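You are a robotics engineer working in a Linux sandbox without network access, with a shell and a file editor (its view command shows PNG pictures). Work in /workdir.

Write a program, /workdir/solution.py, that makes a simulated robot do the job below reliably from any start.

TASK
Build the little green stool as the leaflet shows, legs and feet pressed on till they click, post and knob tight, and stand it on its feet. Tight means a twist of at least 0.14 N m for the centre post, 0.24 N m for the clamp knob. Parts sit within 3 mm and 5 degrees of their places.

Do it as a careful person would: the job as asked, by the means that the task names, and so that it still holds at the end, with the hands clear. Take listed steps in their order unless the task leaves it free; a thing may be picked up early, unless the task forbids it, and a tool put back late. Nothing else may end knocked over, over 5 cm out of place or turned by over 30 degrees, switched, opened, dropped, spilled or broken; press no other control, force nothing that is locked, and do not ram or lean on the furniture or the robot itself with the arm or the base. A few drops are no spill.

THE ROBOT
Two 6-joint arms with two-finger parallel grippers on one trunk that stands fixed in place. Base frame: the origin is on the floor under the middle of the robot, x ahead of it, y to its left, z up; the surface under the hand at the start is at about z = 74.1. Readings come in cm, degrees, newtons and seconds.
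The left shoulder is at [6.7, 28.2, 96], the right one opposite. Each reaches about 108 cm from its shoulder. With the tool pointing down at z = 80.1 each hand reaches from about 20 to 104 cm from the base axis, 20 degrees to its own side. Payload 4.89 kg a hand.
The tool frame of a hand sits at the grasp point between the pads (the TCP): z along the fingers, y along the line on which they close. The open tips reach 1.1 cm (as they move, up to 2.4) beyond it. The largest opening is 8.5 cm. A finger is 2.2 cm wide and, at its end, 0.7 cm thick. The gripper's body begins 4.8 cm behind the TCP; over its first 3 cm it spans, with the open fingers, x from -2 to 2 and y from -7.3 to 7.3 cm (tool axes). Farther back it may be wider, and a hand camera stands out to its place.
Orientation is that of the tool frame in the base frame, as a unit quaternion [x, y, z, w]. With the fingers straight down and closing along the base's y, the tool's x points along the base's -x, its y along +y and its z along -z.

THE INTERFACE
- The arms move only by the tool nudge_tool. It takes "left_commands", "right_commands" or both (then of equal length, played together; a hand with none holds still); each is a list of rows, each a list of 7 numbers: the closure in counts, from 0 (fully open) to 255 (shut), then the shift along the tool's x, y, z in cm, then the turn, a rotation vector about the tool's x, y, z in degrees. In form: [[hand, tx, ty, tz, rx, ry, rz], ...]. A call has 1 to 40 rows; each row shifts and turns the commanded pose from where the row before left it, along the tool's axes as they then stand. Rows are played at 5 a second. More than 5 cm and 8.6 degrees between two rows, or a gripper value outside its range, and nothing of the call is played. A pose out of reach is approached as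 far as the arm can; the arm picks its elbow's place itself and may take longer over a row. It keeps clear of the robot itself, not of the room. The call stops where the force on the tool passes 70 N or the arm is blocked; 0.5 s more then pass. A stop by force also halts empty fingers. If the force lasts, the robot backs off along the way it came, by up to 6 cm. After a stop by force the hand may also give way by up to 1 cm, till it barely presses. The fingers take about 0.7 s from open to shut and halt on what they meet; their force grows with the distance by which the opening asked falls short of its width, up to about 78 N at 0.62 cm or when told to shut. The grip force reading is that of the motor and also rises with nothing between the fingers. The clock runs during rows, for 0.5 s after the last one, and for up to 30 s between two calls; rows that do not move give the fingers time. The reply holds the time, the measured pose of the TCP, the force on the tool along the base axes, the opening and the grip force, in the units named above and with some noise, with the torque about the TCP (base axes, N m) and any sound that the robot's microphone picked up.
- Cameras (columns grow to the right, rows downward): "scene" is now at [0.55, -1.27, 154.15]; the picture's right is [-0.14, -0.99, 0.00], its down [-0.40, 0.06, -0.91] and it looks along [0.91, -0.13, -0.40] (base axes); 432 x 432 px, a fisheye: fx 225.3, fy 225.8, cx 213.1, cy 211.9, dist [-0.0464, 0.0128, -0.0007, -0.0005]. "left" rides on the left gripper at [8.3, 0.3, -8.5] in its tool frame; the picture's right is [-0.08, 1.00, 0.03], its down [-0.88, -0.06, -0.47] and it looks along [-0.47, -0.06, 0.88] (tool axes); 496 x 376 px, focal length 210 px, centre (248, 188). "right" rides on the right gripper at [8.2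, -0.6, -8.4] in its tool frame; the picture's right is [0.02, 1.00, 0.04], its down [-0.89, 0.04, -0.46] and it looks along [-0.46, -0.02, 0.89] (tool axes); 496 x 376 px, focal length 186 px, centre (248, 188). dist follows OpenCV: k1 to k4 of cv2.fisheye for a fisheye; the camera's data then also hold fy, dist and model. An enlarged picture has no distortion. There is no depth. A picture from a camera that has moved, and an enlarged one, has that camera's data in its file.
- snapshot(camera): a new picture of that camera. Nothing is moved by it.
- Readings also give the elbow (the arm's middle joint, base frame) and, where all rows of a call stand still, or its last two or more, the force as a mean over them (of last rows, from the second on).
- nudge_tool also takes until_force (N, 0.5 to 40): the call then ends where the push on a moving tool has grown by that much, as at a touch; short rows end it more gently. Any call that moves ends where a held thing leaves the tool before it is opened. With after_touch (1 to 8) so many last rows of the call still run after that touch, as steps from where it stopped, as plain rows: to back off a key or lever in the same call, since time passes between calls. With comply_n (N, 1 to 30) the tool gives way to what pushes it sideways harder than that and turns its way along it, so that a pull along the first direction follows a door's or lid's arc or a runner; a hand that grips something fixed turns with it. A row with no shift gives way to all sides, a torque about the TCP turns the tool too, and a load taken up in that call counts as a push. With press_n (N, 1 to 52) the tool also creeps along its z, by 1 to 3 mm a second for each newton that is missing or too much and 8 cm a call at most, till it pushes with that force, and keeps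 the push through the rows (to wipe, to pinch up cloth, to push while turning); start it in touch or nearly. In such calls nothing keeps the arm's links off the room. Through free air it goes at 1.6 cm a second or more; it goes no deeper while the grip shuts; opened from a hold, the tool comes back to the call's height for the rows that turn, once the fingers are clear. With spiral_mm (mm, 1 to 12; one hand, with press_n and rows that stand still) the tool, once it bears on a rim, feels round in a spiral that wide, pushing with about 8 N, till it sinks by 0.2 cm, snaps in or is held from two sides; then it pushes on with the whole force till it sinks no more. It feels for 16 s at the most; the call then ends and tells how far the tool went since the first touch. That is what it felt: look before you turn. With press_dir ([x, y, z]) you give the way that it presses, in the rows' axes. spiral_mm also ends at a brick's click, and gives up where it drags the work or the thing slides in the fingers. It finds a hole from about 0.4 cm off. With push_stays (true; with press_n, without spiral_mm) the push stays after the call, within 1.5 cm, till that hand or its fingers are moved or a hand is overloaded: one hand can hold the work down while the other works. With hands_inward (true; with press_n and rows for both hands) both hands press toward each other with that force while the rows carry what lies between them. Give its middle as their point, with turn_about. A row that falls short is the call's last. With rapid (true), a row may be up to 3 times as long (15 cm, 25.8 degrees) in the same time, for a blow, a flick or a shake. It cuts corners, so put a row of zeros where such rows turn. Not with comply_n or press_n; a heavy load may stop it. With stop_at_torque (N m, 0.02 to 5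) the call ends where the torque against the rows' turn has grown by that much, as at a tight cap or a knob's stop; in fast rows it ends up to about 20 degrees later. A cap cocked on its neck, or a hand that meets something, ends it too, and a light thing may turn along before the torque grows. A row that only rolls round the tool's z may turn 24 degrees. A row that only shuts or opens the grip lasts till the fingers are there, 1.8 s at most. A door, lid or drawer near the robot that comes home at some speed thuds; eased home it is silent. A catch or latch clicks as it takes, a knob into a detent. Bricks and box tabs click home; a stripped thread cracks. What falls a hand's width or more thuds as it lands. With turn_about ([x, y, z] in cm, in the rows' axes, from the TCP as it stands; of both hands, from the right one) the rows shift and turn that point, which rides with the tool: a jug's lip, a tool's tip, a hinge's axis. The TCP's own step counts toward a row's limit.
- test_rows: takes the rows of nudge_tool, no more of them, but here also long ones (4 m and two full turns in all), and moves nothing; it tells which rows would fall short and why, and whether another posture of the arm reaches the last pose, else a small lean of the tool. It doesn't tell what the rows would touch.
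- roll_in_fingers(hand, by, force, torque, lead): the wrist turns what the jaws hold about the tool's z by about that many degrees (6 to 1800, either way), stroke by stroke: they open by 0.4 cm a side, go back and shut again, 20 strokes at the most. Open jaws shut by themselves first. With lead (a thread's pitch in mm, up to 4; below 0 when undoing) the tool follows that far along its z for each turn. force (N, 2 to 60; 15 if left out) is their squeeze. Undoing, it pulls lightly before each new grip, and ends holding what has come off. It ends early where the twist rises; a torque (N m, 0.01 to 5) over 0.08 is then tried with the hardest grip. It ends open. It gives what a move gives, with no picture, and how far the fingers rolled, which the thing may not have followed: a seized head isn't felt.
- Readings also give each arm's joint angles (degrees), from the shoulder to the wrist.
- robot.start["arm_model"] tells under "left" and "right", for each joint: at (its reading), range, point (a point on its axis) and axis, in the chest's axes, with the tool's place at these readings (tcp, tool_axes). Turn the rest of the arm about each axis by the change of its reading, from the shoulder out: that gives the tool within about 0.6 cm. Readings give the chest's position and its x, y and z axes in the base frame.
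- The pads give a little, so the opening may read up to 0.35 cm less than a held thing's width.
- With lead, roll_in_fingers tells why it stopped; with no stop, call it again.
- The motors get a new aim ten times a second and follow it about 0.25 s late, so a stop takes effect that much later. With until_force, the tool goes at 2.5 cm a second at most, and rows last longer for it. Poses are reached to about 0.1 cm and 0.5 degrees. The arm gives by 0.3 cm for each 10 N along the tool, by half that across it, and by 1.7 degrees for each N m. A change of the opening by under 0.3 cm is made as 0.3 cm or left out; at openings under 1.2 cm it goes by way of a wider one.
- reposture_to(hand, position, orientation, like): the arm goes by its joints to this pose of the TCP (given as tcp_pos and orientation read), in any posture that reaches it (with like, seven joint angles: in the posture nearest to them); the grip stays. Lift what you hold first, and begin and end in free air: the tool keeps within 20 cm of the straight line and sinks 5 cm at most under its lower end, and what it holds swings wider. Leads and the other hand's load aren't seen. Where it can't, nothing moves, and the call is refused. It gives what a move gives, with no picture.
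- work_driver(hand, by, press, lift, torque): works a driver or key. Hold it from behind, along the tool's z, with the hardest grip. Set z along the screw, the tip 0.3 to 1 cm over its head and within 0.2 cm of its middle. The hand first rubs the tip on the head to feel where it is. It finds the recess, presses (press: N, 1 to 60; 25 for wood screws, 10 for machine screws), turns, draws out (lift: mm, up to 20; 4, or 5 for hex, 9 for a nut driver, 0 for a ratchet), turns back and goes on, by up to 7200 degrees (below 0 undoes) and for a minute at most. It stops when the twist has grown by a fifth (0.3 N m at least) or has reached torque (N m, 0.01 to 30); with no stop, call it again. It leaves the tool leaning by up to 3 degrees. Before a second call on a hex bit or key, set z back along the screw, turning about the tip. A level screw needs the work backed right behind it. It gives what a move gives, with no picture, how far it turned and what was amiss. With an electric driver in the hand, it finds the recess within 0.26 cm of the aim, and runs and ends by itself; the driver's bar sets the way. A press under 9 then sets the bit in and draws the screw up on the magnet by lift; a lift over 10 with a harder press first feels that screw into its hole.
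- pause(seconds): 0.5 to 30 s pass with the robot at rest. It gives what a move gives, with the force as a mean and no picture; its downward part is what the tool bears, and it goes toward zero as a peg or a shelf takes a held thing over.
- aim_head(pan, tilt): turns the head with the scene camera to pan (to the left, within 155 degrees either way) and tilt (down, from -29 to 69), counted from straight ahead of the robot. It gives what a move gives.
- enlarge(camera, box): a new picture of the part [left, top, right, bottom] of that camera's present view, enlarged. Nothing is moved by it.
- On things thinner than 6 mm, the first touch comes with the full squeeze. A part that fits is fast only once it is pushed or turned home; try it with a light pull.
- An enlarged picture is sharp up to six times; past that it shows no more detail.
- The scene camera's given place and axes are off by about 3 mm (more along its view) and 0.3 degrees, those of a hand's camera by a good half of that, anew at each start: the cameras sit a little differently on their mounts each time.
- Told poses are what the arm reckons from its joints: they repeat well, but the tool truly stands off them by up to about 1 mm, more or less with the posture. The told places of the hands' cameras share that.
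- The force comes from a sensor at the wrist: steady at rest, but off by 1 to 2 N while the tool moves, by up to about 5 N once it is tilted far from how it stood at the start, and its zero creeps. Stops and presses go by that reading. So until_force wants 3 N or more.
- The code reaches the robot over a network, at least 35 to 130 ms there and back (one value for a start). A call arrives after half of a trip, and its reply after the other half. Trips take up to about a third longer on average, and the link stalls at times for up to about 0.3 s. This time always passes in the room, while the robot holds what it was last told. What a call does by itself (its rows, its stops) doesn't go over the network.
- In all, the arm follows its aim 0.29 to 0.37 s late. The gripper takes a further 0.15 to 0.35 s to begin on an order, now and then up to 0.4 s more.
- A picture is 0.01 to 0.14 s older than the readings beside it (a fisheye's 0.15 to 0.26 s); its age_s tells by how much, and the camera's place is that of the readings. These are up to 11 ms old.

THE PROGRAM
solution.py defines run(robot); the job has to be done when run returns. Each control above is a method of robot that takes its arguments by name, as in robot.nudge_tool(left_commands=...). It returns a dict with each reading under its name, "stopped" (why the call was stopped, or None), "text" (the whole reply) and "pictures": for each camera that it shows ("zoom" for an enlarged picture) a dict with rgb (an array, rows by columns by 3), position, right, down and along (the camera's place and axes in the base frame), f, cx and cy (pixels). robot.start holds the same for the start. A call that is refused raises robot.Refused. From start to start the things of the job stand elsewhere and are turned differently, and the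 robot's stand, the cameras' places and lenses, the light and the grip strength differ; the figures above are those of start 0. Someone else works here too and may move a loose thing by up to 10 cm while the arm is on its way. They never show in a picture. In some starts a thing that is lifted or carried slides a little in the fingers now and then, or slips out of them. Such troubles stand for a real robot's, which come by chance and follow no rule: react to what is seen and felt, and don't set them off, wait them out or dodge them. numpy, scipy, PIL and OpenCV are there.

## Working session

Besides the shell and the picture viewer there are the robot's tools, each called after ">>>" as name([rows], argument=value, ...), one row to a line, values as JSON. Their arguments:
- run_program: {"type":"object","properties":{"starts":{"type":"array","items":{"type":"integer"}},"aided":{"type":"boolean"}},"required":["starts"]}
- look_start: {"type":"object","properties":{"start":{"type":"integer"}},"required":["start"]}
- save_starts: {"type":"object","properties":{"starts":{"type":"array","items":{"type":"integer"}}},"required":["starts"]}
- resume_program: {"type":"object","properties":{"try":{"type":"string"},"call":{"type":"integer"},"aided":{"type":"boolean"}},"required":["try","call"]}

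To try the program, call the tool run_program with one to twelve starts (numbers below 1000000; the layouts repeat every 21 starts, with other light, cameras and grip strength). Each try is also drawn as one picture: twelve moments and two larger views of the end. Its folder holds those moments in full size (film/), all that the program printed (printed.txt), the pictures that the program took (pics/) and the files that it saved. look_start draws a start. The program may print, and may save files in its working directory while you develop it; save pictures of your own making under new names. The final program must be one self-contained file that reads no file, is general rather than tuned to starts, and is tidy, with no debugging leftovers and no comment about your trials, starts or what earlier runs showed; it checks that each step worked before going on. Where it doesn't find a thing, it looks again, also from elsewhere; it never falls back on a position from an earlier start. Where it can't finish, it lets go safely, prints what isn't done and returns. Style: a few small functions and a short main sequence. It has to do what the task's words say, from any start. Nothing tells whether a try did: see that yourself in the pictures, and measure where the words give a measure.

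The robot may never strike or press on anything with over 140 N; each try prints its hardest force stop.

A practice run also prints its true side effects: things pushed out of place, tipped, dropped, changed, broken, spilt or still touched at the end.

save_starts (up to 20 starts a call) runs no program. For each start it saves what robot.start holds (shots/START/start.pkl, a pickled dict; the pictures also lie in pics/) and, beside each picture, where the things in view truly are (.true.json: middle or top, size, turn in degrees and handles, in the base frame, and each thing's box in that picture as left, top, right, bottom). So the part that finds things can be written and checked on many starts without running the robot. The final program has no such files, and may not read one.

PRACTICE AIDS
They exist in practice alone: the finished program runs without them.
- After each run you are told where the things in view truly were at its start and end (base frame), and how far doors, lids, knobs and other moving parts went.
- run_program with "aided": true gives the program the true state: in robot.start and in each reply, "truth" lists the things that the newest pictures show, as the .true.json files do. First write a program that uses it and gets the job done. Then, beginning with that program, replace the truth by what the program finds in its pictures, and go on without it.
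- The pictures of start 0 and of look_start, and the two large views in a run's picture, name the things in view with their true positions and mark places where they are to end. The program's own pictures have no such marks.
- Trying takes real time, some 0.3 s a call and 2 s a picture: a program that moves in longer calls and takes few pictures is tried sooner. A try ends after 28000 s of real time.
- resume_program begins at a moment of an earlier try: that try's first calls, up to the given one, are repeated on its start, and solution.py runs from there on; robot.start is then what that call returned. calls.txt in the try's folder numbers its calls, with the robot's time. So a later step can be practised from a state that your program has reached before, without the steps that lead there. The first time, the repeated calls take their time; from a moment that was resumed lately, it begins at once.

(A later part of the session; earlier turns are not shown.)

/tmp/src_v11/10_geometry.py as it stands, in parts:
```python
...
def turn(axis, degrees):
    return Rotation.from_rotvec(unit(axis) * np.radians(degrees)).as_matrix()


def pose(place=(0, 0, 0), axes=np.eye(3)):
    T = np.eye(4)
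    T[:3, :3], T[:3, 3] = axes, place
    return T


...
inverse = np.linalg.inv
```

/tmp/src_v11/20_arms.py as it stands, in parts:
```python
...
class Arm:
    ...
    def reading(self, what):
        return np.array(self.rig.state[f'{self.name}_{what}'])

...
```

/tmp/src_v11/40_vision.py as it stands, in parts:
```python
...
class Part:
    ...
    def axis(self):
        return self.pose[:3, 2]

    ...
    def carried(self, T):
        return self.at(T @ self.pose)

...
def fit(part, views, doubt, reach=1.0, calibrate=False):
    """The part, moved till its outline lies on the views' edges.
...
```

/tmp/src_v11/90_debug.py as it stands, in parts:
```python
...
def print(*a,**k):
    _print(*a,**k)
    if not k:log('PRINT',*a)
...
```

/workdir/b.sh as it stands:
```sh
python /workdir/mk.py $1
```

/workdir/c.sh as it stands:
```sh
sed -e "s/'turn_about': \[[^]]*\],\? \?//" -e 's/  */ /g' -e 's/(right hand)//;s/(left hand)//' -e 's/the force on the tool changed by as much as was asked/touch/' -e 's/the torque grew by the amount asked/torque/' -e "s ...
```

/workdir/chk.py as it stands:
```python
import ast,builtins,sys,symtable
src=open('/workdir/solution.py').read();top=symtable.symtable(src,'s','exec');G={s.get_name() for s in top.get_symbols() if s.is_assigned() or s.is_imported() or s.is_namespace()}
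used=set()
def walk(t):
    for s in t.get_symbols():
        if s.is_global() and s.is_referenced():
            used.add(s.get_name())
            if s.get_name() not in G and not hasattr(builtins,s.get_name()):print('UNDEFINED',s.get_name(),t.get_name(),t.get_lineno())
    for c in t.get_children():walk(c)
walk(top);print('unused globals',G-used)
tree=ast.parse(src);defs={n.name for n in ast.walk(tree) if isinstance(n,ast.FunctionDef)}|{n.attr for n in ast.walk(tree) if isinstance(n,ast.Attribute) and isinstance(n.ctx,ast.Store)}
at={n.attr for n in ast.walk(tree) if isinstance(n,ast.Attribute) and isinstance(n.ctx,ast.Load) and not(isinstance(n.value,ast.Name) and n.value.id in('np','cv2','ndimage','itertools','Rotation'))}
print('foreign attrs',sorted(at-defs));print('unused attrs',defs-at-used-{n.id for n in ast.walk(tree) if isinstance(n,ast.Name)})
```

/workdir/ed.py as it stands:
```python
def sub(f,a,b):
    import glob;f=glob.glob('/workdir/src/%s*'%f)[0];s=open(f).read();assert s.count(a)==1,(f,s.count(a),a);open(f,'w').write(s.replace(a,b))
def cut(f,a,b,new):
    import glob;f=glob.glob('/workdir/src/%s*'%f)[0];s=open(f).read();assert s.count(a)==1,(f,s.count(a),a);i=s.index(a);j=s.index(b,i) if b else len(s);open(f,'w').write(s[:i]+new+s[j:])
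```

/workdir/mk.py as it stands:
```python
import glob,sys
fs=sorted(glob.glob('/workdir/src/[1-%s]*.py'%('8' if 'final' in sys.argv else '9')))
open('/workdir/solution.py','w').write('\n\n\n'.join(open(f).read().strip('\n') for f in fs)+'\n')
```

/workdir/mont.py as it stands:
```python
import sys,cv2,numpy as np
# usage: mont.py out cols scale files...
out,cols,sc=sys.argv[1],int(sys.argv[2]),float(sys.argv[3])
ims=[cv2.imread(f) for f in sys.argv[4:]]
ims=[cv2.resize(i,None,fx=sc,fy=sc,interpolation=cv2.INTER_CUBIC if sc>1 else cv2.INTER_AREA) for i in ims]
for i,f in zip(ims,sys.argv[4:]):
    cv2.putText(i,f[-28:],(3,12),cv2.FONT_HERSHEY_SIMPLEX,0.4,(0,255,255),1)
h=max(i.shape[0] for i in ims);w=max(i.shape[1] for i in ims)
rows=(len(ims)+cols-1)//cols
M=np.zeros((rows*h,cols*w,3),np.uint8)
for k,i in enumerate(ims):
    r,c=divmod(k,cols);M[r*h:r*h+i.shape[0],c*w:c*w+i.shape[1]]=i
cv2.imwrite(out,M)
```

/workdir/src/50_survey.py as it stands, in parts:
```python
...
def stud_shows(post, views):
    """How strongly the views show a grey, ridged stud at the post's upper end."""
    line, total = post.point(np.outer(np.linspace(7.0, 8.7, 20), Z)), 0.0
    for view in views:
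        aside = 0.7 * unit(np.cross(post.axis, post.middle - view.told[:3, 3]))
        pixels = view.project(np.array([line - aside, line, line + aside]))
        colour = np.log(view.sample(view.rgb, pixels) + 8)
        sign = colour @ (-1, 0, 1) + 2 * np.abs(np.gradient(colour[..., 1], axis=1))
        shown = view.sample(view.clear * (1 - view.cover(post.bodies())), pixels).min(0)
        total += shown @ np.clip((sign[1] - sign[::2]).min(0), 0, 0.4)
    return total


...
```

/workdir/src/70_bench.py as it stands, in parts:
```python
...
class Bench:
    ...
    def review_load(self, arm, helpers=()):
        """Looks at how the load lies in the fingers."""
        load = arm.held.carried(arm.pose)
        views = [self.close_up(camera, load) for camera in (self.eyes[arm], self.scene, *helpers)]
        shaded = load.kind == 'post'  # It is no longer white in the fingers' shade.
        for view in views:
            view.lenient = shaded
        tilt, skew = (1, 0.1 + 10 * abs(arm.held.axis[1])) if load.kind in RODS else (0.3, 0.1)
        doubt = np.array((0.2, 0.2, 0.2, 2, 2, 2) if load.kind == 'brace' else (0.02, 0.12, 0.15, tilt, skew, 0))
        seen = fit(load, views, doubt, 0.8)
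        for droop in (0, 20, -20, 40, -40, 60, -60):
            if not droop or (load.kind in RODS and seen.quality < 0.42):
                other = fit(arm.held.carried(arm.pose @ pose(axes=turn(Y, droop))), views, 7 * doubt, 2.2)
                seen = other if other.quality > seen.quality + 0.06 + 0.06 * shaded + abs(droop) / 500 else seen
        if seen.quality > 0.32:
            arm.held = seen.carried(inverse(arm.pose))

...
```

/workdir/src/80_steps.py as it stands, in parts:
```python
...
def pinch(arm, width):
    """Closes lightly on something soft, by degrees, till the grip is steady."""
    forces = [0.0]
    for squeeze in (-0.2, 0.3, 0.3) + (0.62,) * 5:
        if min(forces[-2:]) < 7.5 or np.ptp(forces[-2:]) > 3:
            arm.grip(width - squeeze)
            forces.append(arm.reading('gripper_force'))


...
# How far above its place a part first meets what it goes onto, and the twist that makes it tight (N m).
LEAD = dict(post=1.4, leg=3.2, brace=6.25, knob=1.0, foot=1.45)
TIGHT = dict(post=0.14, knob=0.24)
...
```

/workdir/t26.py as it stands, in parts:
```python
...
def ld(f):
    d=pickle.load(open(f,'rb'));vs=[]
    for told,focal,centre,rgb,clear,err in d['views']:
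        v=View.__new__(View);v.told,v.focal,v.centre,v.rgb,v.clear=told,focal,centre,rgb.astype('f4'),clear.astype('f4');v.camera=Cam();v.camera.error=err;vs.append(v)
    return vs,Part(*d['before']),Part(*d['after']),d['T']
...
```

```bash
cd /workdir && python - <<'E'
from ed import *
sub('80', """    for squeeze in (-0.2, 0.3, 0.3) + (0.62,) * 5:""", """    for squeeze in (-0.2, 0.3, 0.3) + (0.62,) * 8:""")
sub('80', """forces.append(arm.reading('gripper_force'))""", """forces.append(0.0 if arm.rig.state['stopped'] else arm.reading('gripper_force'))""")
E
for d in runs/056_start101 runs/057_start122; do grep -E "^     seat|SEAT|until_force|Mishap|SURVEY" $d/log.txt | head -9 | sh c.sh 130; done; for d in runs/057_start124 runs/056_start113; do echo $d; awk '/== line_up/{f=1} f{print} /did not go on/{exit}' $d/log.txt | grep -E "LOAD|SEAT|HOME|spiral|FAST" | sh c.sh 200; awk '/HOME/{f=1} f{print}' $d/log.txt | grep until_force | head -13 | sed -E 's/.*R[0-9]+ (\[[^]]*\]).*/\1/' | tr '\n' ' '; echo;  awk '/did not go on/{f=1} f{print} /== tighten/{exit}' $d/log.txt | grep -E "LOAD|SEAT|HOME|spiral|FAST|==|Mishap" | sh c.sh 160; done
```

```text
SURVEY table 74.98 scale 1.017 
 seat [ 81.4 -22.55 76.84] ax[0. 0. 1.] q0.84 
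 #31 t56 {until_force: 5} R19 [73.44, -29.48, 79.82] F[-0.3, 0.0, 0.2] Mz0.01 op3.01/0 q7=-1
PRINT Mishap: the seat was not felt where it was seen.
SURVEY table 74.96 scale 1.017 
 seat [ 89.85 -21.72 76.82] ax[0. 0. 1.] q0.85 
 #60 t114 {until_force: 5} R19 [81.93, -28.69, 80.87] F[-0.5, 0.2, 0.7] Mz0.01 op2.95/0 q7=-0 stopped in row 15 : touch
SEAT seat [ 89.86 -21.75 76.82] ax[0. 0. 1.] q0.78
SURVEY table 74.84 scale 1.018 
SURVEY table 75.01 scale 1.016 
 seat [ 81.25 -22.64 76.86] ax[0. 0. 1.] q0.79 
 #31 t58 {until_force: 5} R19 [73.27, -29.58, 79.67] F[0.6, 0.2, -0.1] Mz0.01 op3.0/1 q7=-0
PRINT Mishap: the seat was not felt where it was seen.
SURVEY table 74.89 scale 1.018 
 seat [ 85.08 -26.35 76.75] ax[0. 0. 1.] q0.79 
 #60 t116 {until_force: 5} R19 [77.07, -33.25, 80.82] F[0.0, 0.3, 0.3] Mz0.01 op2.96/0 q7=-4 stopped in row 15 : touch
SEAT seat [ 85.14 -26.4 76.74] ax[0. 0. 1.] q0.72
SURVEY table 74.79 scale 1.018 
runs/057_start124
LOAD post [78.13 -5. 82.37] ax[-0.01 0.01 1. ] q0.77 held [0.05 0.01 6.53] [-0. -0. -1.]
SEAT seat [78.04 -5.13 75.83] ax[0. 0. 1.] q0.76
HOME [77.99 -5.11 82.44]
 #136 t245 {press_n: 12, spiral_mm: 6} R8 [77.75, -4.5, 83.35] F[-2.1, -0.1, 8.7] Mz0.0 op2.64/47 q7=-162 the right tool went since the first touch: [0.16, 0.63, 0.0]
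LOAD post [78.03 -4.8 82.07] ax[-0. 0.14 0.99] q0.73 held [0.15 0.02 6.47] [-0.02 -0. -1. ]
SEAT seat [77.65 -4.59 75.83] ax[0. 0. 1.] q0.74
HOME [77.64 -4.58 82.38]
 #172 t309 {press_n: 12, spiral_mm: 6} R8 [77.39, -4.07, 83.37] F[-2.2, 0.3, 7.7] Mz-0.01 op2.64/46 q7=-162 the right tool went since the first touch: [0.1, 0.58, 0.0]
LOAD post [77.67 -4.29 81.79] ax[0. 0.19 0.98] q0.54 held [0.21 0.01 6.42] [-0.04 -0. -1. ]
SEAT seat [77.29 -4.09 75.82] ax[0. 0. 1.] q0.74
HOME [77.3 -4.08 82.32]
 #208 t372 {press_n: 12, spiral_mm: 6} R8 [77.04, -3.42, 83.37] F[-1.8, -0.9, 6.8] Mz0.01 op2.64/47 q7=-162 the right tool went since the first touch: [0.11, 0.6, 0.0]
[78.01, -5.09, 83.32] [78.2, -5.11, 83.34] [78.1, -4.94, 83.33] [78.08, -5.32, 83.33] [77.87, -4.95, 83.35] [77.92, -5.31, 83.32] [77.78, -5.09, 83.35] [78.39, -5.07, 83.35] [78.16, -4.76, 83.34] [78.2, -5.48, 83.35] [77.84, -4.79, 83.36] [77.77, -5.45, 83.36] [77.57, -5.15, 83.35] 
PRINT Mishap: the post did not go on.
== free_hands real 360
== mount post real 372
LOAD post [ 69.97 -40.82 108.92] ax[0. 0.39 0.92] q0.60 held [0.08 0.04 6.85] [ 0.02 -0. -1. ]
== line_up real 376
LOAD post [76.66 -3.38 82.33] ax[-0. 0.15 0.99] q0.79 held [0.17 0.02 6.79] [ 0. -0. -1.]
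SEAT seat [76.78 -3.5 75.83] ax[0. 0. 1.] q0.73
HOME [76.59 -3.5 82.69]
FAST True seat [76.51 -3.81 76.87] ax[-0.02 -0.01 1. ] q0.76
== tighten post real 411
runs/056_start113
LOAD post [77. -1.6 80.93] ax[0.04 0.08 1. ] q0.61 held [ 0.22 -0.07 6.48] [-0.25 -0.02 -0.97]
SEAT seat [76.99 -2.11 75.16] ax[0. 0. 1.] q0.79
HOME [78.37 -2.54 81.56]
FAST False seat [76.98 -2.06 75.2 ] ax[-0.01 -0. 1. ] q0.81
LOAD post [77.03 -2.03 81.38] ax[0.04 0.02 1. ] q0.55 held [ 0.21 -0.05 6.43] [-0.26 -0.02 -0.97]
SEAT seat [76.98 -2.11 75.16] ax[0. 0. 1.] q0.80
HOME [78.38 -2.53 81.49]
 #138 t225 {press_n: 12, spiral_mm: 6} R8 [78.41, -2.71, 82.19] F[0.2, -0.1, 2.8] Mz0.02 op2.48/70 q7=-156 the right tool went since the first touch: [0.39, -0.16, -0.75] stopped in row 8 : it sank an
FAST False seat [76.69 -2.05 75.17] ax[-0.01 -0. 1. ] q0.81
LOAD post [77.03 -2.21 81.26] ax[ 0.04 -0.05 1. ] q0.55 held [ 0.24 -0.02 6.45] [-0.26 -0.03 -0.97]
SEAT seat [76.67 -2.08 75.16] ax[0. 0. 1.] q0.78
HOME [78.07 -2.49 81.52]
 #180 t289 {press_n: 12, spiral_mm: 6} R8 [78.04, -2.45, 82.21] F[0.5, -0.8, 3.1] Mz-0.03 op2.48/70 q7=-155 the right tool went since the first touch: [0.39, 0.08, -0.78] stopped in row 8 : it sank an
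FAST False seat [76.25 -1.8 75.19] ax[-0.01 -0. 1. ] q0.81
[78.36, -2.53, 82.87] [78.61, -2.55, 82.2] [78.28, -3.18, 82.25] [78.42, -2.51, 82.84] [78.61, -2.54, 82.73] [78.47, -2.37, 82.83] [78.45, -2.71, 82.82] [78.33, -2.38, 82.88] [78.24, -2.72, 82.88] [78.25, -2.51, 82.89] [78.76, -2.58, 82.63] [78.59, -2.17, 82.82] [78.57, -2.87, 82.77] 
PRINT Mishap: the post did not go on.
== free_hands real 292
== mount post real 305
LOAD post [ 70.4 -31.39 108.5 ] ax[0.14 0.67 0.73] q0.43 held [0.29 0.02 6.54] [-0.26 -0.03 -0.96]
== set_down real 308
== pick real 319
PRINT Mishap: the post is no longer where it was seen.
== free_hands real 323
== mount post real 335
== pick real 335
LOAD post [ 86.21 -48.02 78.01] ax[-0.93 0.36 0.02] q0.61 held [-1.86 -0.01 1.44] [ 1. -0. -0.]
== hand_over real 354
LOAD post [85.23 19.84 93.75] ax[0.01 0.7 0.72] q0.66 held [-1.9 -0.04 1.37] [ 1. -0. -0.01]
LOAD post [85.21 19.84 93.7 ] ax[0.03 0.7 0.72] q0.68 held [ 0.18 -0.02 6.38] [-0.01 0. -1. ]
== line_up real 373
LOAD post [76.15 -1.96 81.53] ax[ 0.01 -0.01 1. ] q0.82 held [ 0.22 -0.03 6.34] [-0.02 0. -1. ]
SEAT seat [76.28 -1.85 75.16] ax[0. 0. 1.] q0.78
HOME [76.18 -1.8 81.57]
FAST True seat [76.3 -2.01 76. ] ax[-0.01 -0.01 1. ] q0.82
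== tighten post real 411
```

```bash
cd /workdir && cat st6.py; python st6.py 'runs/05[3567]_*' post | cut -c1-150 | paste - - | column -t -s$'\t'; python mont.py /tmp/m.png 2 1 $(ls runs/057_start124/v01*_load.jpg | sed -n '1,2p') $(ls runs/057_start124/v02*_load.jpg | sed -n '2p') $(ls runs/056_start113/v0*_load.jpg | sed -n '3,5p')
```

```text
import glob,re,sys
num=lambda s:[float(x) for x in re.findall(r'-?\d+\.?\d*',s)]
for d in sorted(glob.glob(sys.argv[1])):
    L=open(d+'/log.txt').read().split('\n');out=[];kind=None
    for i,l in enumerate(L):
        if l.startswith('SURVEY'):table,sc=num(l)[:2]
        if l.startswith('LOAD'):kind=l.split()[1];held=num(l.split('held')[1])
        if l.startswith('HOME') and kind==sys.argv[2]:
            h=num(l)[2];seq=[];res='-'
            for m in L[i+1:]:
                if m.startswith('FAST'):res=m.split()[1][0];break
                if m.startswith(('==','PRINT')):break
                if re.search("until_force': [45]|torque|spiral",m):seq.append(num(re.search(r'[LR]\d+ (\[.*?\])',m)[1])[2]-h)
            out.append('%s x%.2f z%.2f '%(res,held[0],held[2])+'/'.join('%.2f'%v for v in seq))
    print(d[5:].replace('start',''),' | '.join(out))bash: column: command not found
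```

View /tmp/m.png

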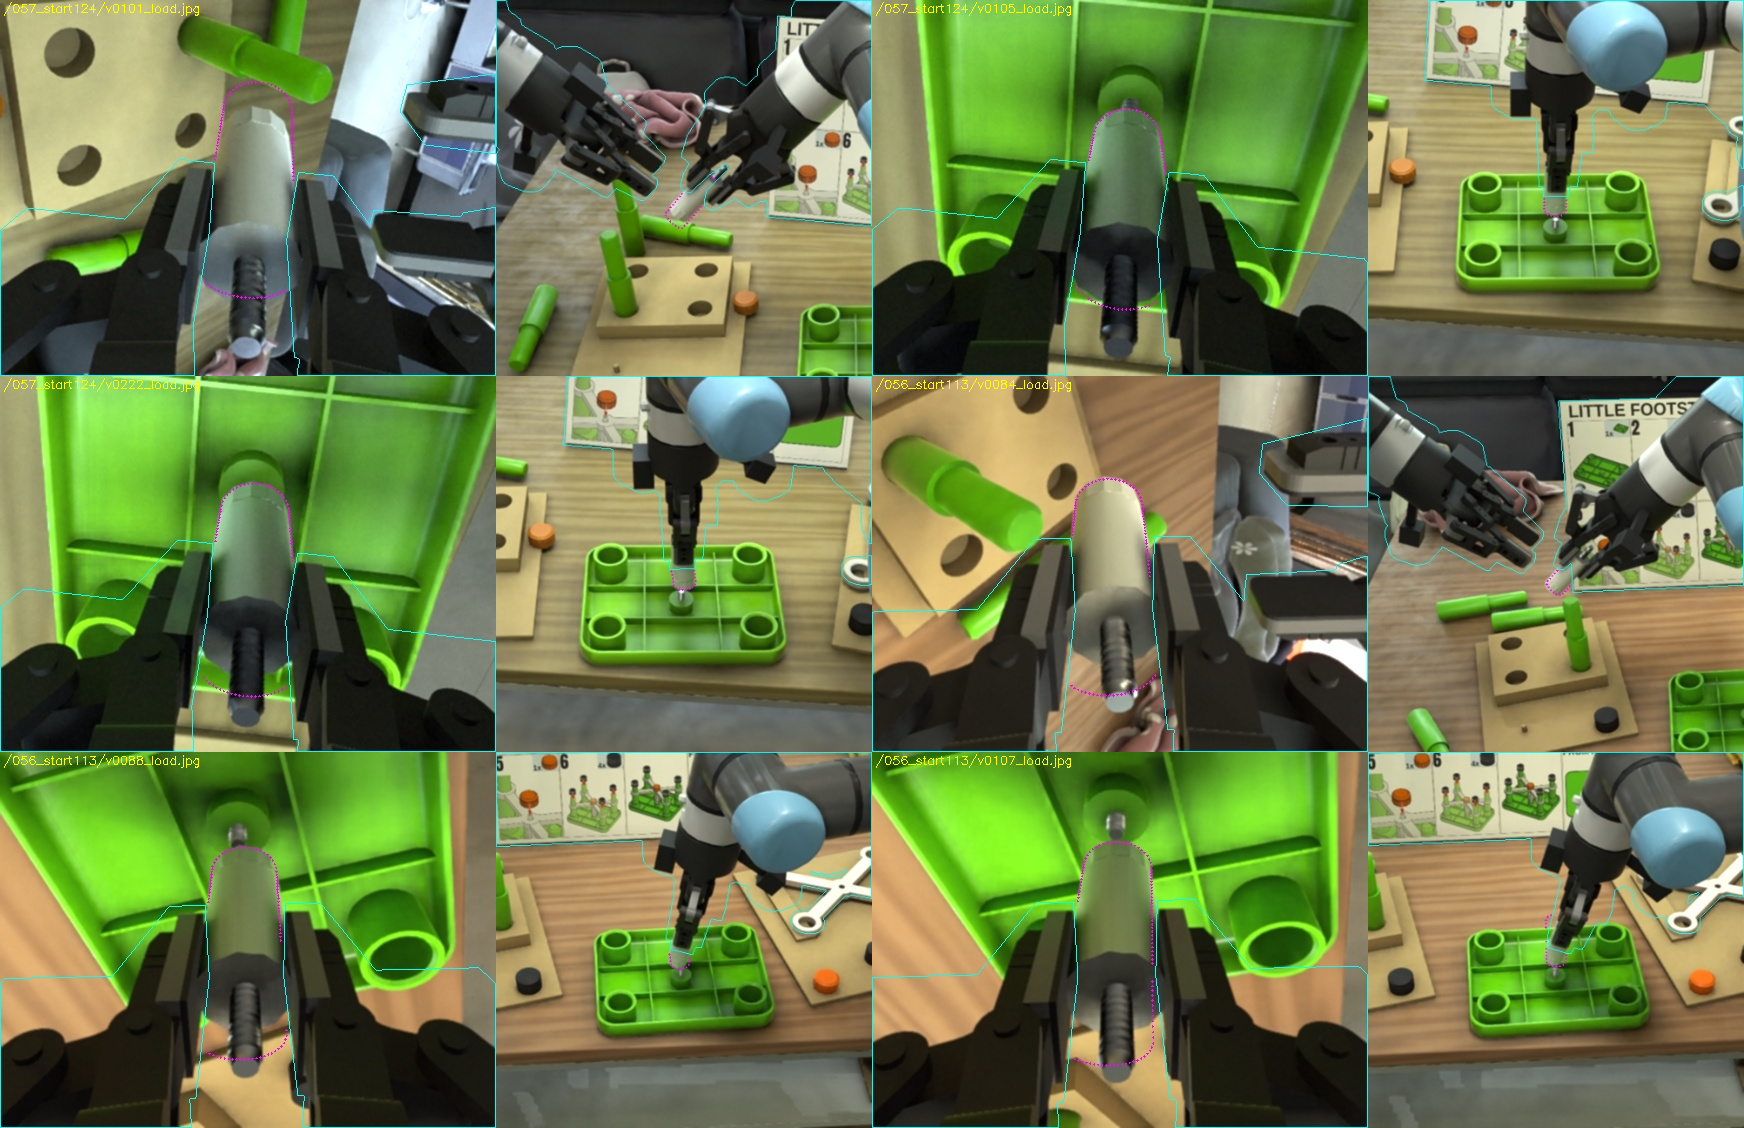

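```bash
cd /workdir && cat t26.py; ls runs/*/held*.pkl | cut -d/ -f2 | cut -c1-3 | uniq -c; python st6.py 'runs/05[3567]_*' post | cut -c1-110 | paste - -
```

```text
from vt import *
import pickle
class Cam:pass
def ld(f):
    d=pickle.load(open(f,'rb'));vs=[]
    for told,focal,centre,rgb,clear,err in d['views']:
        v=View.__new__(View);v.told,v.focal,v.centre,v.rgb,v.clear=told,focal,centre,rgb.astype('f4'),clear.astype('f4');v.camera=Cam();v.camera.error=err;vs.append(v)
    return vs,Part(*d['before']),Part(*d['after']),d['T']
class A:pass
def rev(vs,h,T,len_):
    a=A();a.held=h;a.pose=T;b=A();b.eyes={a:0};b.scene=1
    for i,v in enumerate(vs):v.lenient=i in len_
    b.close_up=lambda c,p:vs[c]
    qs=[];f0=fit
    def f(*x,**k):r=f0(*x,**k);qs.append(r.quality);return r
    import vt;vt.fit=f
    Bench.review_load(b,a,list(range(2,len(vs))));vt.fit=f0
    return '%5.2f %5.2f %4.0f q%.2f/%.2f'%(a.held.pose[0,3],a.held.pose[2,3],np.degrees(np.arctan2(a.held.axis[0],-a.held.axis[2])),qs[0],max(qs))
if __name__=='__main__':
  for f in sorted(glob.glob(sys.argv[1]+'/held*.pkl')):
    vs,h,af,T=ld(f)
    print(f[5:-4].replace('start','').replace('held',''),len(vs),'%5.2f %5.2f'%(h.pose[0,3],h.pose[2,3]),*['|'+rev(vs,h,T,l) for l in((),(0,2),(0,1,2))])
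     56 055
     57 056
     52 057
053_103 T x0.07 z6.43 0.55/0.43	053_83 T x0.13 z6.86 0.48/0.38
053_84 - x0.29 z5.91 1.41/1.40 | - x0.30 z5.92 1.42/1.39 | - x0.30 z5.94 1.43/1.40 | T x0.17 z6.55 0.43/0.34	053_85 - x0.29 z6.32 1.44/0.78 | - x0.27 z6.33 1.43/0.78 | F x0.27 z6.41 1.38/0.71/0.73 | F x0.19 z6.46 1.34/0
053_86 T x0.09 z6.55 0.40/0.29	053_87 
053_88 T x0.00 z7.01 1.36/0.60/0.51	053_89 T x0.08 z6.17 0.66/0.56
053_90 T x0.14 z6.92 0.43/0.33	053_91 T x0.03 z6.38 0.27/0.17
053_92 F x0.22 z6.01 1.35/0.25/0.26 | T x0.19 z6.09 0.55/0.40	053_96 T x0.13 z7.12 0.55/0.45
055_100 T x0.24 z6.26 0.35/0.23	055_84 T x0.02 z6.38 1.15/0.31/0.19
055_85 T x0.12 z6.72 0.44/0.28	055_87 T x0.08 z6.43 0.47/0.33
055_91 T x0.10 z6.34 0.26/0.16	055_93 T x0.05 z6.41 0.32/0.21
055_94 T x0.22 z6.76 1.00/0.27/0.17	055_95 T x0.14 z6.77 1.26/0.44/0.34
055_96 T x0.26 z5.77 1.43/0.67/0.54	055_97 - x0.14 z6.53 1.24/1.25/1.24/1.21/1.23/1.23/1.24/1.23/1.23 | T x0.10 z6.57 1.17/0.47/0.33
055_98 T x0.10 z5.91 0.44/0.34	055_99 T x0.15 z6.51 0.33/0.24
056_101 T x0.12 z6.32 1.18/1.17/1.15/1.17/0.42/0.31	056_102 T x0.12 z6.51 1.48/0.73/0.64
056_104 T x-0.01 z7.00 0.38/0.25	056_105 T x0.05 z6.42 0.28/0.17
056_106 T x0.12 z6.49 0.47/0.34	056_107 T x0.09 z6.40 0.31/0.18
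056_108 T x0.10 z6.83 0.33/0.22	056_109 T x0.15 z6.35 0.34/0.21
056_110 T x0.13 z6.83 0.39/0.28	056_111 T x0.20 z6.92 0.46/0.35
056_112 T x0.15 z6.25 0.27/0.17	056_113 F x0.22 z6.48 1.31/0.64/0.61 | F x0.21 z6.43 1.35/1.24/1.34/1.33/1.39/1.39/1.40/1.14/1.33/1.28/1.42/1.
057_110 T x0.12 z6.22 1.15/0.40/0.32	057_114 T x0.16 z6.49 0.34/0.23
057_115 T x0.06 z7.41 0.29/0.16	057_116 T x0.27 z6.80 1.55/0.70/0.60
057_117 T x0.15 z6.03 0.40/0.30	057_118 T x0.08 z6.55 0.48/0.37
057_119 T x0.13 z6.32 1.21/1.13/1.22/1.22/1.22/1.22/1.21/1.21/1.21/1.23/1.20/1.23/1.20/0.42/0.29	057_120 T x0.13 z6.33 0.23/0.11
057_121 T x0.01 z6.37 0.37/0.26	057_122 T x0.23 z6.84 0.55/0.43
057_123 T x0.16 z6.62 0.36/0.25	057_124 - x0.05 z6.53 0.88/0.90/0.89/0.89/0.91/0.88/0.91/0.91/0.90/0.91/0.92/0.92/0.91/0.91 | - x0.15 z6.47 1.
```

```bash
cd /workdir && cat > t32.py <<'E'
from t26 import *
def setl(vs,l):
    for v in vs:v.lenient=l
def review(vs,h,T,mode):
    load=h.carried(T);doubt=np.array((0.02,0.12,0.15,1,0.1+10*abs(h.axis[1]),0))
    setl(vs,mode=='B');seen=first=fit(load,vs,doubt,.8);q0=seen.quality
    for droop in (0,20,-20,40,-40,60,-60):
        if not droop or seen.quality<.42:
            o=fit(h.carried(T@pose(axes=turn(Y,droop))),vs,7*doubt,2.2)
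            seen=o if o.quality>seen.quality+.06+.06*(mode=='B')+abs(droop)/500 else seen
    if mode=='C':
        setl(vs,True);a=fit(load,vs,doubt,.5);q0=a.quality
        b=a if seen is first else fit(seen,vs,doubt,.5)
        seen=b if b.quality>a.quality+.06 else a
    return (seen if seen.quality>.32 else load).carried(inverse(T)),q0,seen.quality
ang=lambda h:np.degrees(np.arctan2(h.axis[0],-h.axis[2]))
for f in sorted(glob.glob(sys.argv[1]+'/held*.pkl')):
    vs,h,af,T=ld(f);R=[review(vs,h,T,m) for m in 'ABC']
    if any(abs(ang(r)-ang(h))>4 or np.linalg.norm(r.pose[:3,3]-h.pose[:3,3])>.4 for r,_,_ in R):
        print(f[5:-4].replace('start','').replace('held',''),len(vs),'%5.2f %5.2f %3.0f'%(h.pose[0,3],h.pose[2,3],ang(h)),*['|%5.2f %5.2f %3.0f q%.2f/%.2f'%(r.pose[0,3],r.pose[2,3],ang(r),a,b) for r,a,b in R],flush=True)
E
python t32.py 'runs/05[567]_*'
```

```text
055_100/0075 2  1.05  1.31 -90 | 1.52  0.82 -91 q0.82/0.91 | 1.28  1.24 -89 q0.61/0.61 | 1.53  0.81 -91 q0.61/0.71
055_100/0080 3  1.52  0.82 -91 | 0.66  2.31 -29 q0.33/0.69 | 1.37  1.11 -90 q0.60/0.60 | 1.37  1.09 -90 q0.59/0.59
055_87/0136 2  0.03  6.55  -0 | 0.16  6.17   3 q0.36/0.65 | 0.18  6.22  -2 q0.39/0.57 | 0.16  6.16   3 q0.38/0.71
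055_96/0086 2  0.03  6.15   0 | 0.26  5.78   3 q0.54/0.65 | 0.26  5.79   2 q0.68/0.80 | 0.26  5.77   3 q0.67/0.79
055_97/0070 2  1.09  1.33 -90 | 1.03  1.31 -114 q0.14/0.82 | 1.03  1.29 -114 q0.21/0.79 | 1.03  1.30 -114 q0.22/0.79
055_98/0070 2  1.90  1.31 -90 | 2.10  0.77 -94 q0.82/0.89 | 1.91  1.29 -90 q0.71/0.71 | 1.91  1.29 -90 q0.71/0.71
055_98/0075 3  2.10  0.77 -94 | 2.13  1.25 -91 q0.26/0.33 | 2.00  1.36 -90 q0.55/0.73 | 2.11  1.33 -90 q0.56/0.67
055_98/0084 2 -0.10  6.32   0 | 0.14  5.81   0 q0.38/0.53 | 0.14  5.81   0 q0.45/0.61 | 0.14  5.80   0 q0.45/0.63
056_113/0084 2  0.02  6.27  -0 | 0.19  6.27   2 q0.27/0.52 | 0.37  6.05 -10 q0.38/0.55 | 0.18  6.32   2 q0.38/0.64
056_113/0088 2  0.37  6.05 -10 | 0.11  6.61  -9 q0.29/0.48 | 0.22  6.48 -15 q0.46/0.61 | 0.11  6.66  -8 q0.46/0.72
057_110/0112 2  1.04  1.68 -90 | 1.50  1.83 -85 q0.78/0.94 | 1.50  1.82 -85 q0.79/0.96 | 1.50  1.83 -85 q0.55/0.95
057_116/0087 2 -0.05  7.27   0 | 0.13  7.07   1 q0.63/0.73 | 0.27  6.80  -3 q0.56/0.69 | 0.13  7.07   1 q0.68/0.74
057_117/0085 2  0.04  6.26   0 | 0.26  5.68   4 q0.33/0.45 | 0.07  6.21   0 q0.64/0.64 | 0.24  5.69   4 q0.65/0.76
057_119/0069 2  1.92  1.27 -90 | 2.23  0.61 -95 q0.71/0.88 | 2.30  0.45 -96 q0.69/0.86 | 2.23  0.60 -95 q0.69/0.85
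057_119/0074 3  2.30  0.45 -96 | 1.49 -1.06 -113 q0.26/0.37 | 1.95  1.27 -90 q0.50/0.72 | 2.22  0.61 -96 q0.47/0.47
057_124/0218 2  0.21  6.42  -2 | 0.28  6.58  -2 q0.57/0.57 | 0.08  6.85   1 q0.41/0.61 | 0.19  6.38  -2 q0.42/0.42
```

```bash
cd /workdir && python - <<'E'
from ed import *
sub('70', """        shaded = load.kind == 'post'  # It is no longer white in the fingers' shade.
        for view in views:
            view.lenient = shaded
""", """        for view in views:
            view.lenient = load.kind == 'post'  # It is no longer white in the fingers' shade.
        margin = 0.19 if load.kind == 'post' else 0.06
""")
sub('70', "0.06 + 0.06 * shaded", "margin")
sub('80', "LEAD = dict(post=1.4,", "LEAD = dict(post=1.55,")
E
sh b.sh && python chk.py | head -1; awk 'length>120' src/[1-8]*.py; cp -r src /tmp/src_v12; grep -B9 "Mishap: the left hand missed" runs/057_start120/log.txt | sh c.sh 130;  grep -A22 "Mishap: the left hand missed" runs/057_start120/log.txt | grep -E "^     leg|heard"; grep -E "SEEN post|GRASP left post|until_force': 9" runs/057_start110/log.txt | head -12 | sh c.sh 110
```

```text
unused globals {'run'}
SEEN leg [98.16 7.31 75.17] ax[-0.49 -0.87 -0. ] q0.96 q2 0.96 
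GRASP left leg [98.1 10.62 76.62] [ 0.24 -0.13 -0.96] w4.8 held [4.29 0. 1.85]
 #251 t460 L2 [96.28, 11.65, 83.78] F[-0.4, 0.4, 0.4] Mz-0.03 op4.87/0 q7=-109
 #252 t461 L3 [97.12, 11.09, 80.19] F[-0.6, 0.9, 0.6] Mz-0.04 op4.87/0 q7=-110
 #253 t464 {until_force: 5} L10 [98.28, 10.71, 76.68] F[-0.1, 0.4, -0.1] Mz-0.03 op4.87/0 q7=-109
 #254 t465 L1 [98.28, 10.7, 76.71] F[-0.3, 0.7, 1.1] Mz-0.04 op3.29/0 q7=-109
 #255 t467 L1 [98.27, 10.7, 76.72] F[-0.8, 1.1, 0.4] Mz-0.05 op3.29/16 q7=-109
 #256 t469 L1 [98.28, 10.7, 76.72] F[-0.6, 0.9, 0.4] Mz-0.04 op3.29/59 q7=-109
PRINT Mishap: the left hand missed the leg.
     leg [97.5   7.51 75.43] ax[-0.4  -0.91  0.03] q0.70 
GRASP left post [72.64 28.75 77.48] [-0.14 -0.01 -0.99] w4.3 held [1.1 0. 1.63]
SEEN post [72.56 31.03 75.52] ax[ 0.02 1. -0.05] q0.75 q2 0.76 
GRASP left post [72.52 28.95 76.86] [-0. -0.05 -1. ] w4.3 held [ 1.1 -0. 1.23]
 #68 t118 {until_force: 9} L6 [72.6, 29.07, 78.35] F[-0.5, -0.4, 1.7] Mz0.01 op4.4/0 q7=87 stopped in row 4 : 
GRASP left post [72.32 29.75 77.65] [-0.15 -0.07 -0.99] w4.3 held [ 1.95 -0. 1.63]
SEEN post [72.71 30.88 75.71] ax[ 0.03 1. -0.05] q0.83 q2 0.82 
GRASP left post [72.38 30.32 77.43] [-0.14 -0.04 -0.99] w4.3 held [ 2.6 -0. 1.63]
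 #89 t160 {until_force: 9} L6 [72.53, 30.33, 78.79] F[0.0, 0.6, 1.0] Mz0.01 op4.4/0 q7=86 stopped in row 4 : t
GRASP left post [72.18 28.76 77.67] [-0.14 0.01 -0.99] w4.3 held [ 1.1 -0. 1.63]
SEEN post [72.67 31.09 75.61] ax[ 0.04 0.99 -0.12] q0.72 q2 0.70 
GRASP left post [72.29 29.18 77.54] [-0.14 -0.12 -0.98] w4.3 held [ 1.1 -0. 1.63]
 #144 t255 {until_force: 9} R4 [72.25, -1.13, 82.16] F[-0.3, 0.9, -3.4] Mz0.0 op2.53/64 q7=159
```

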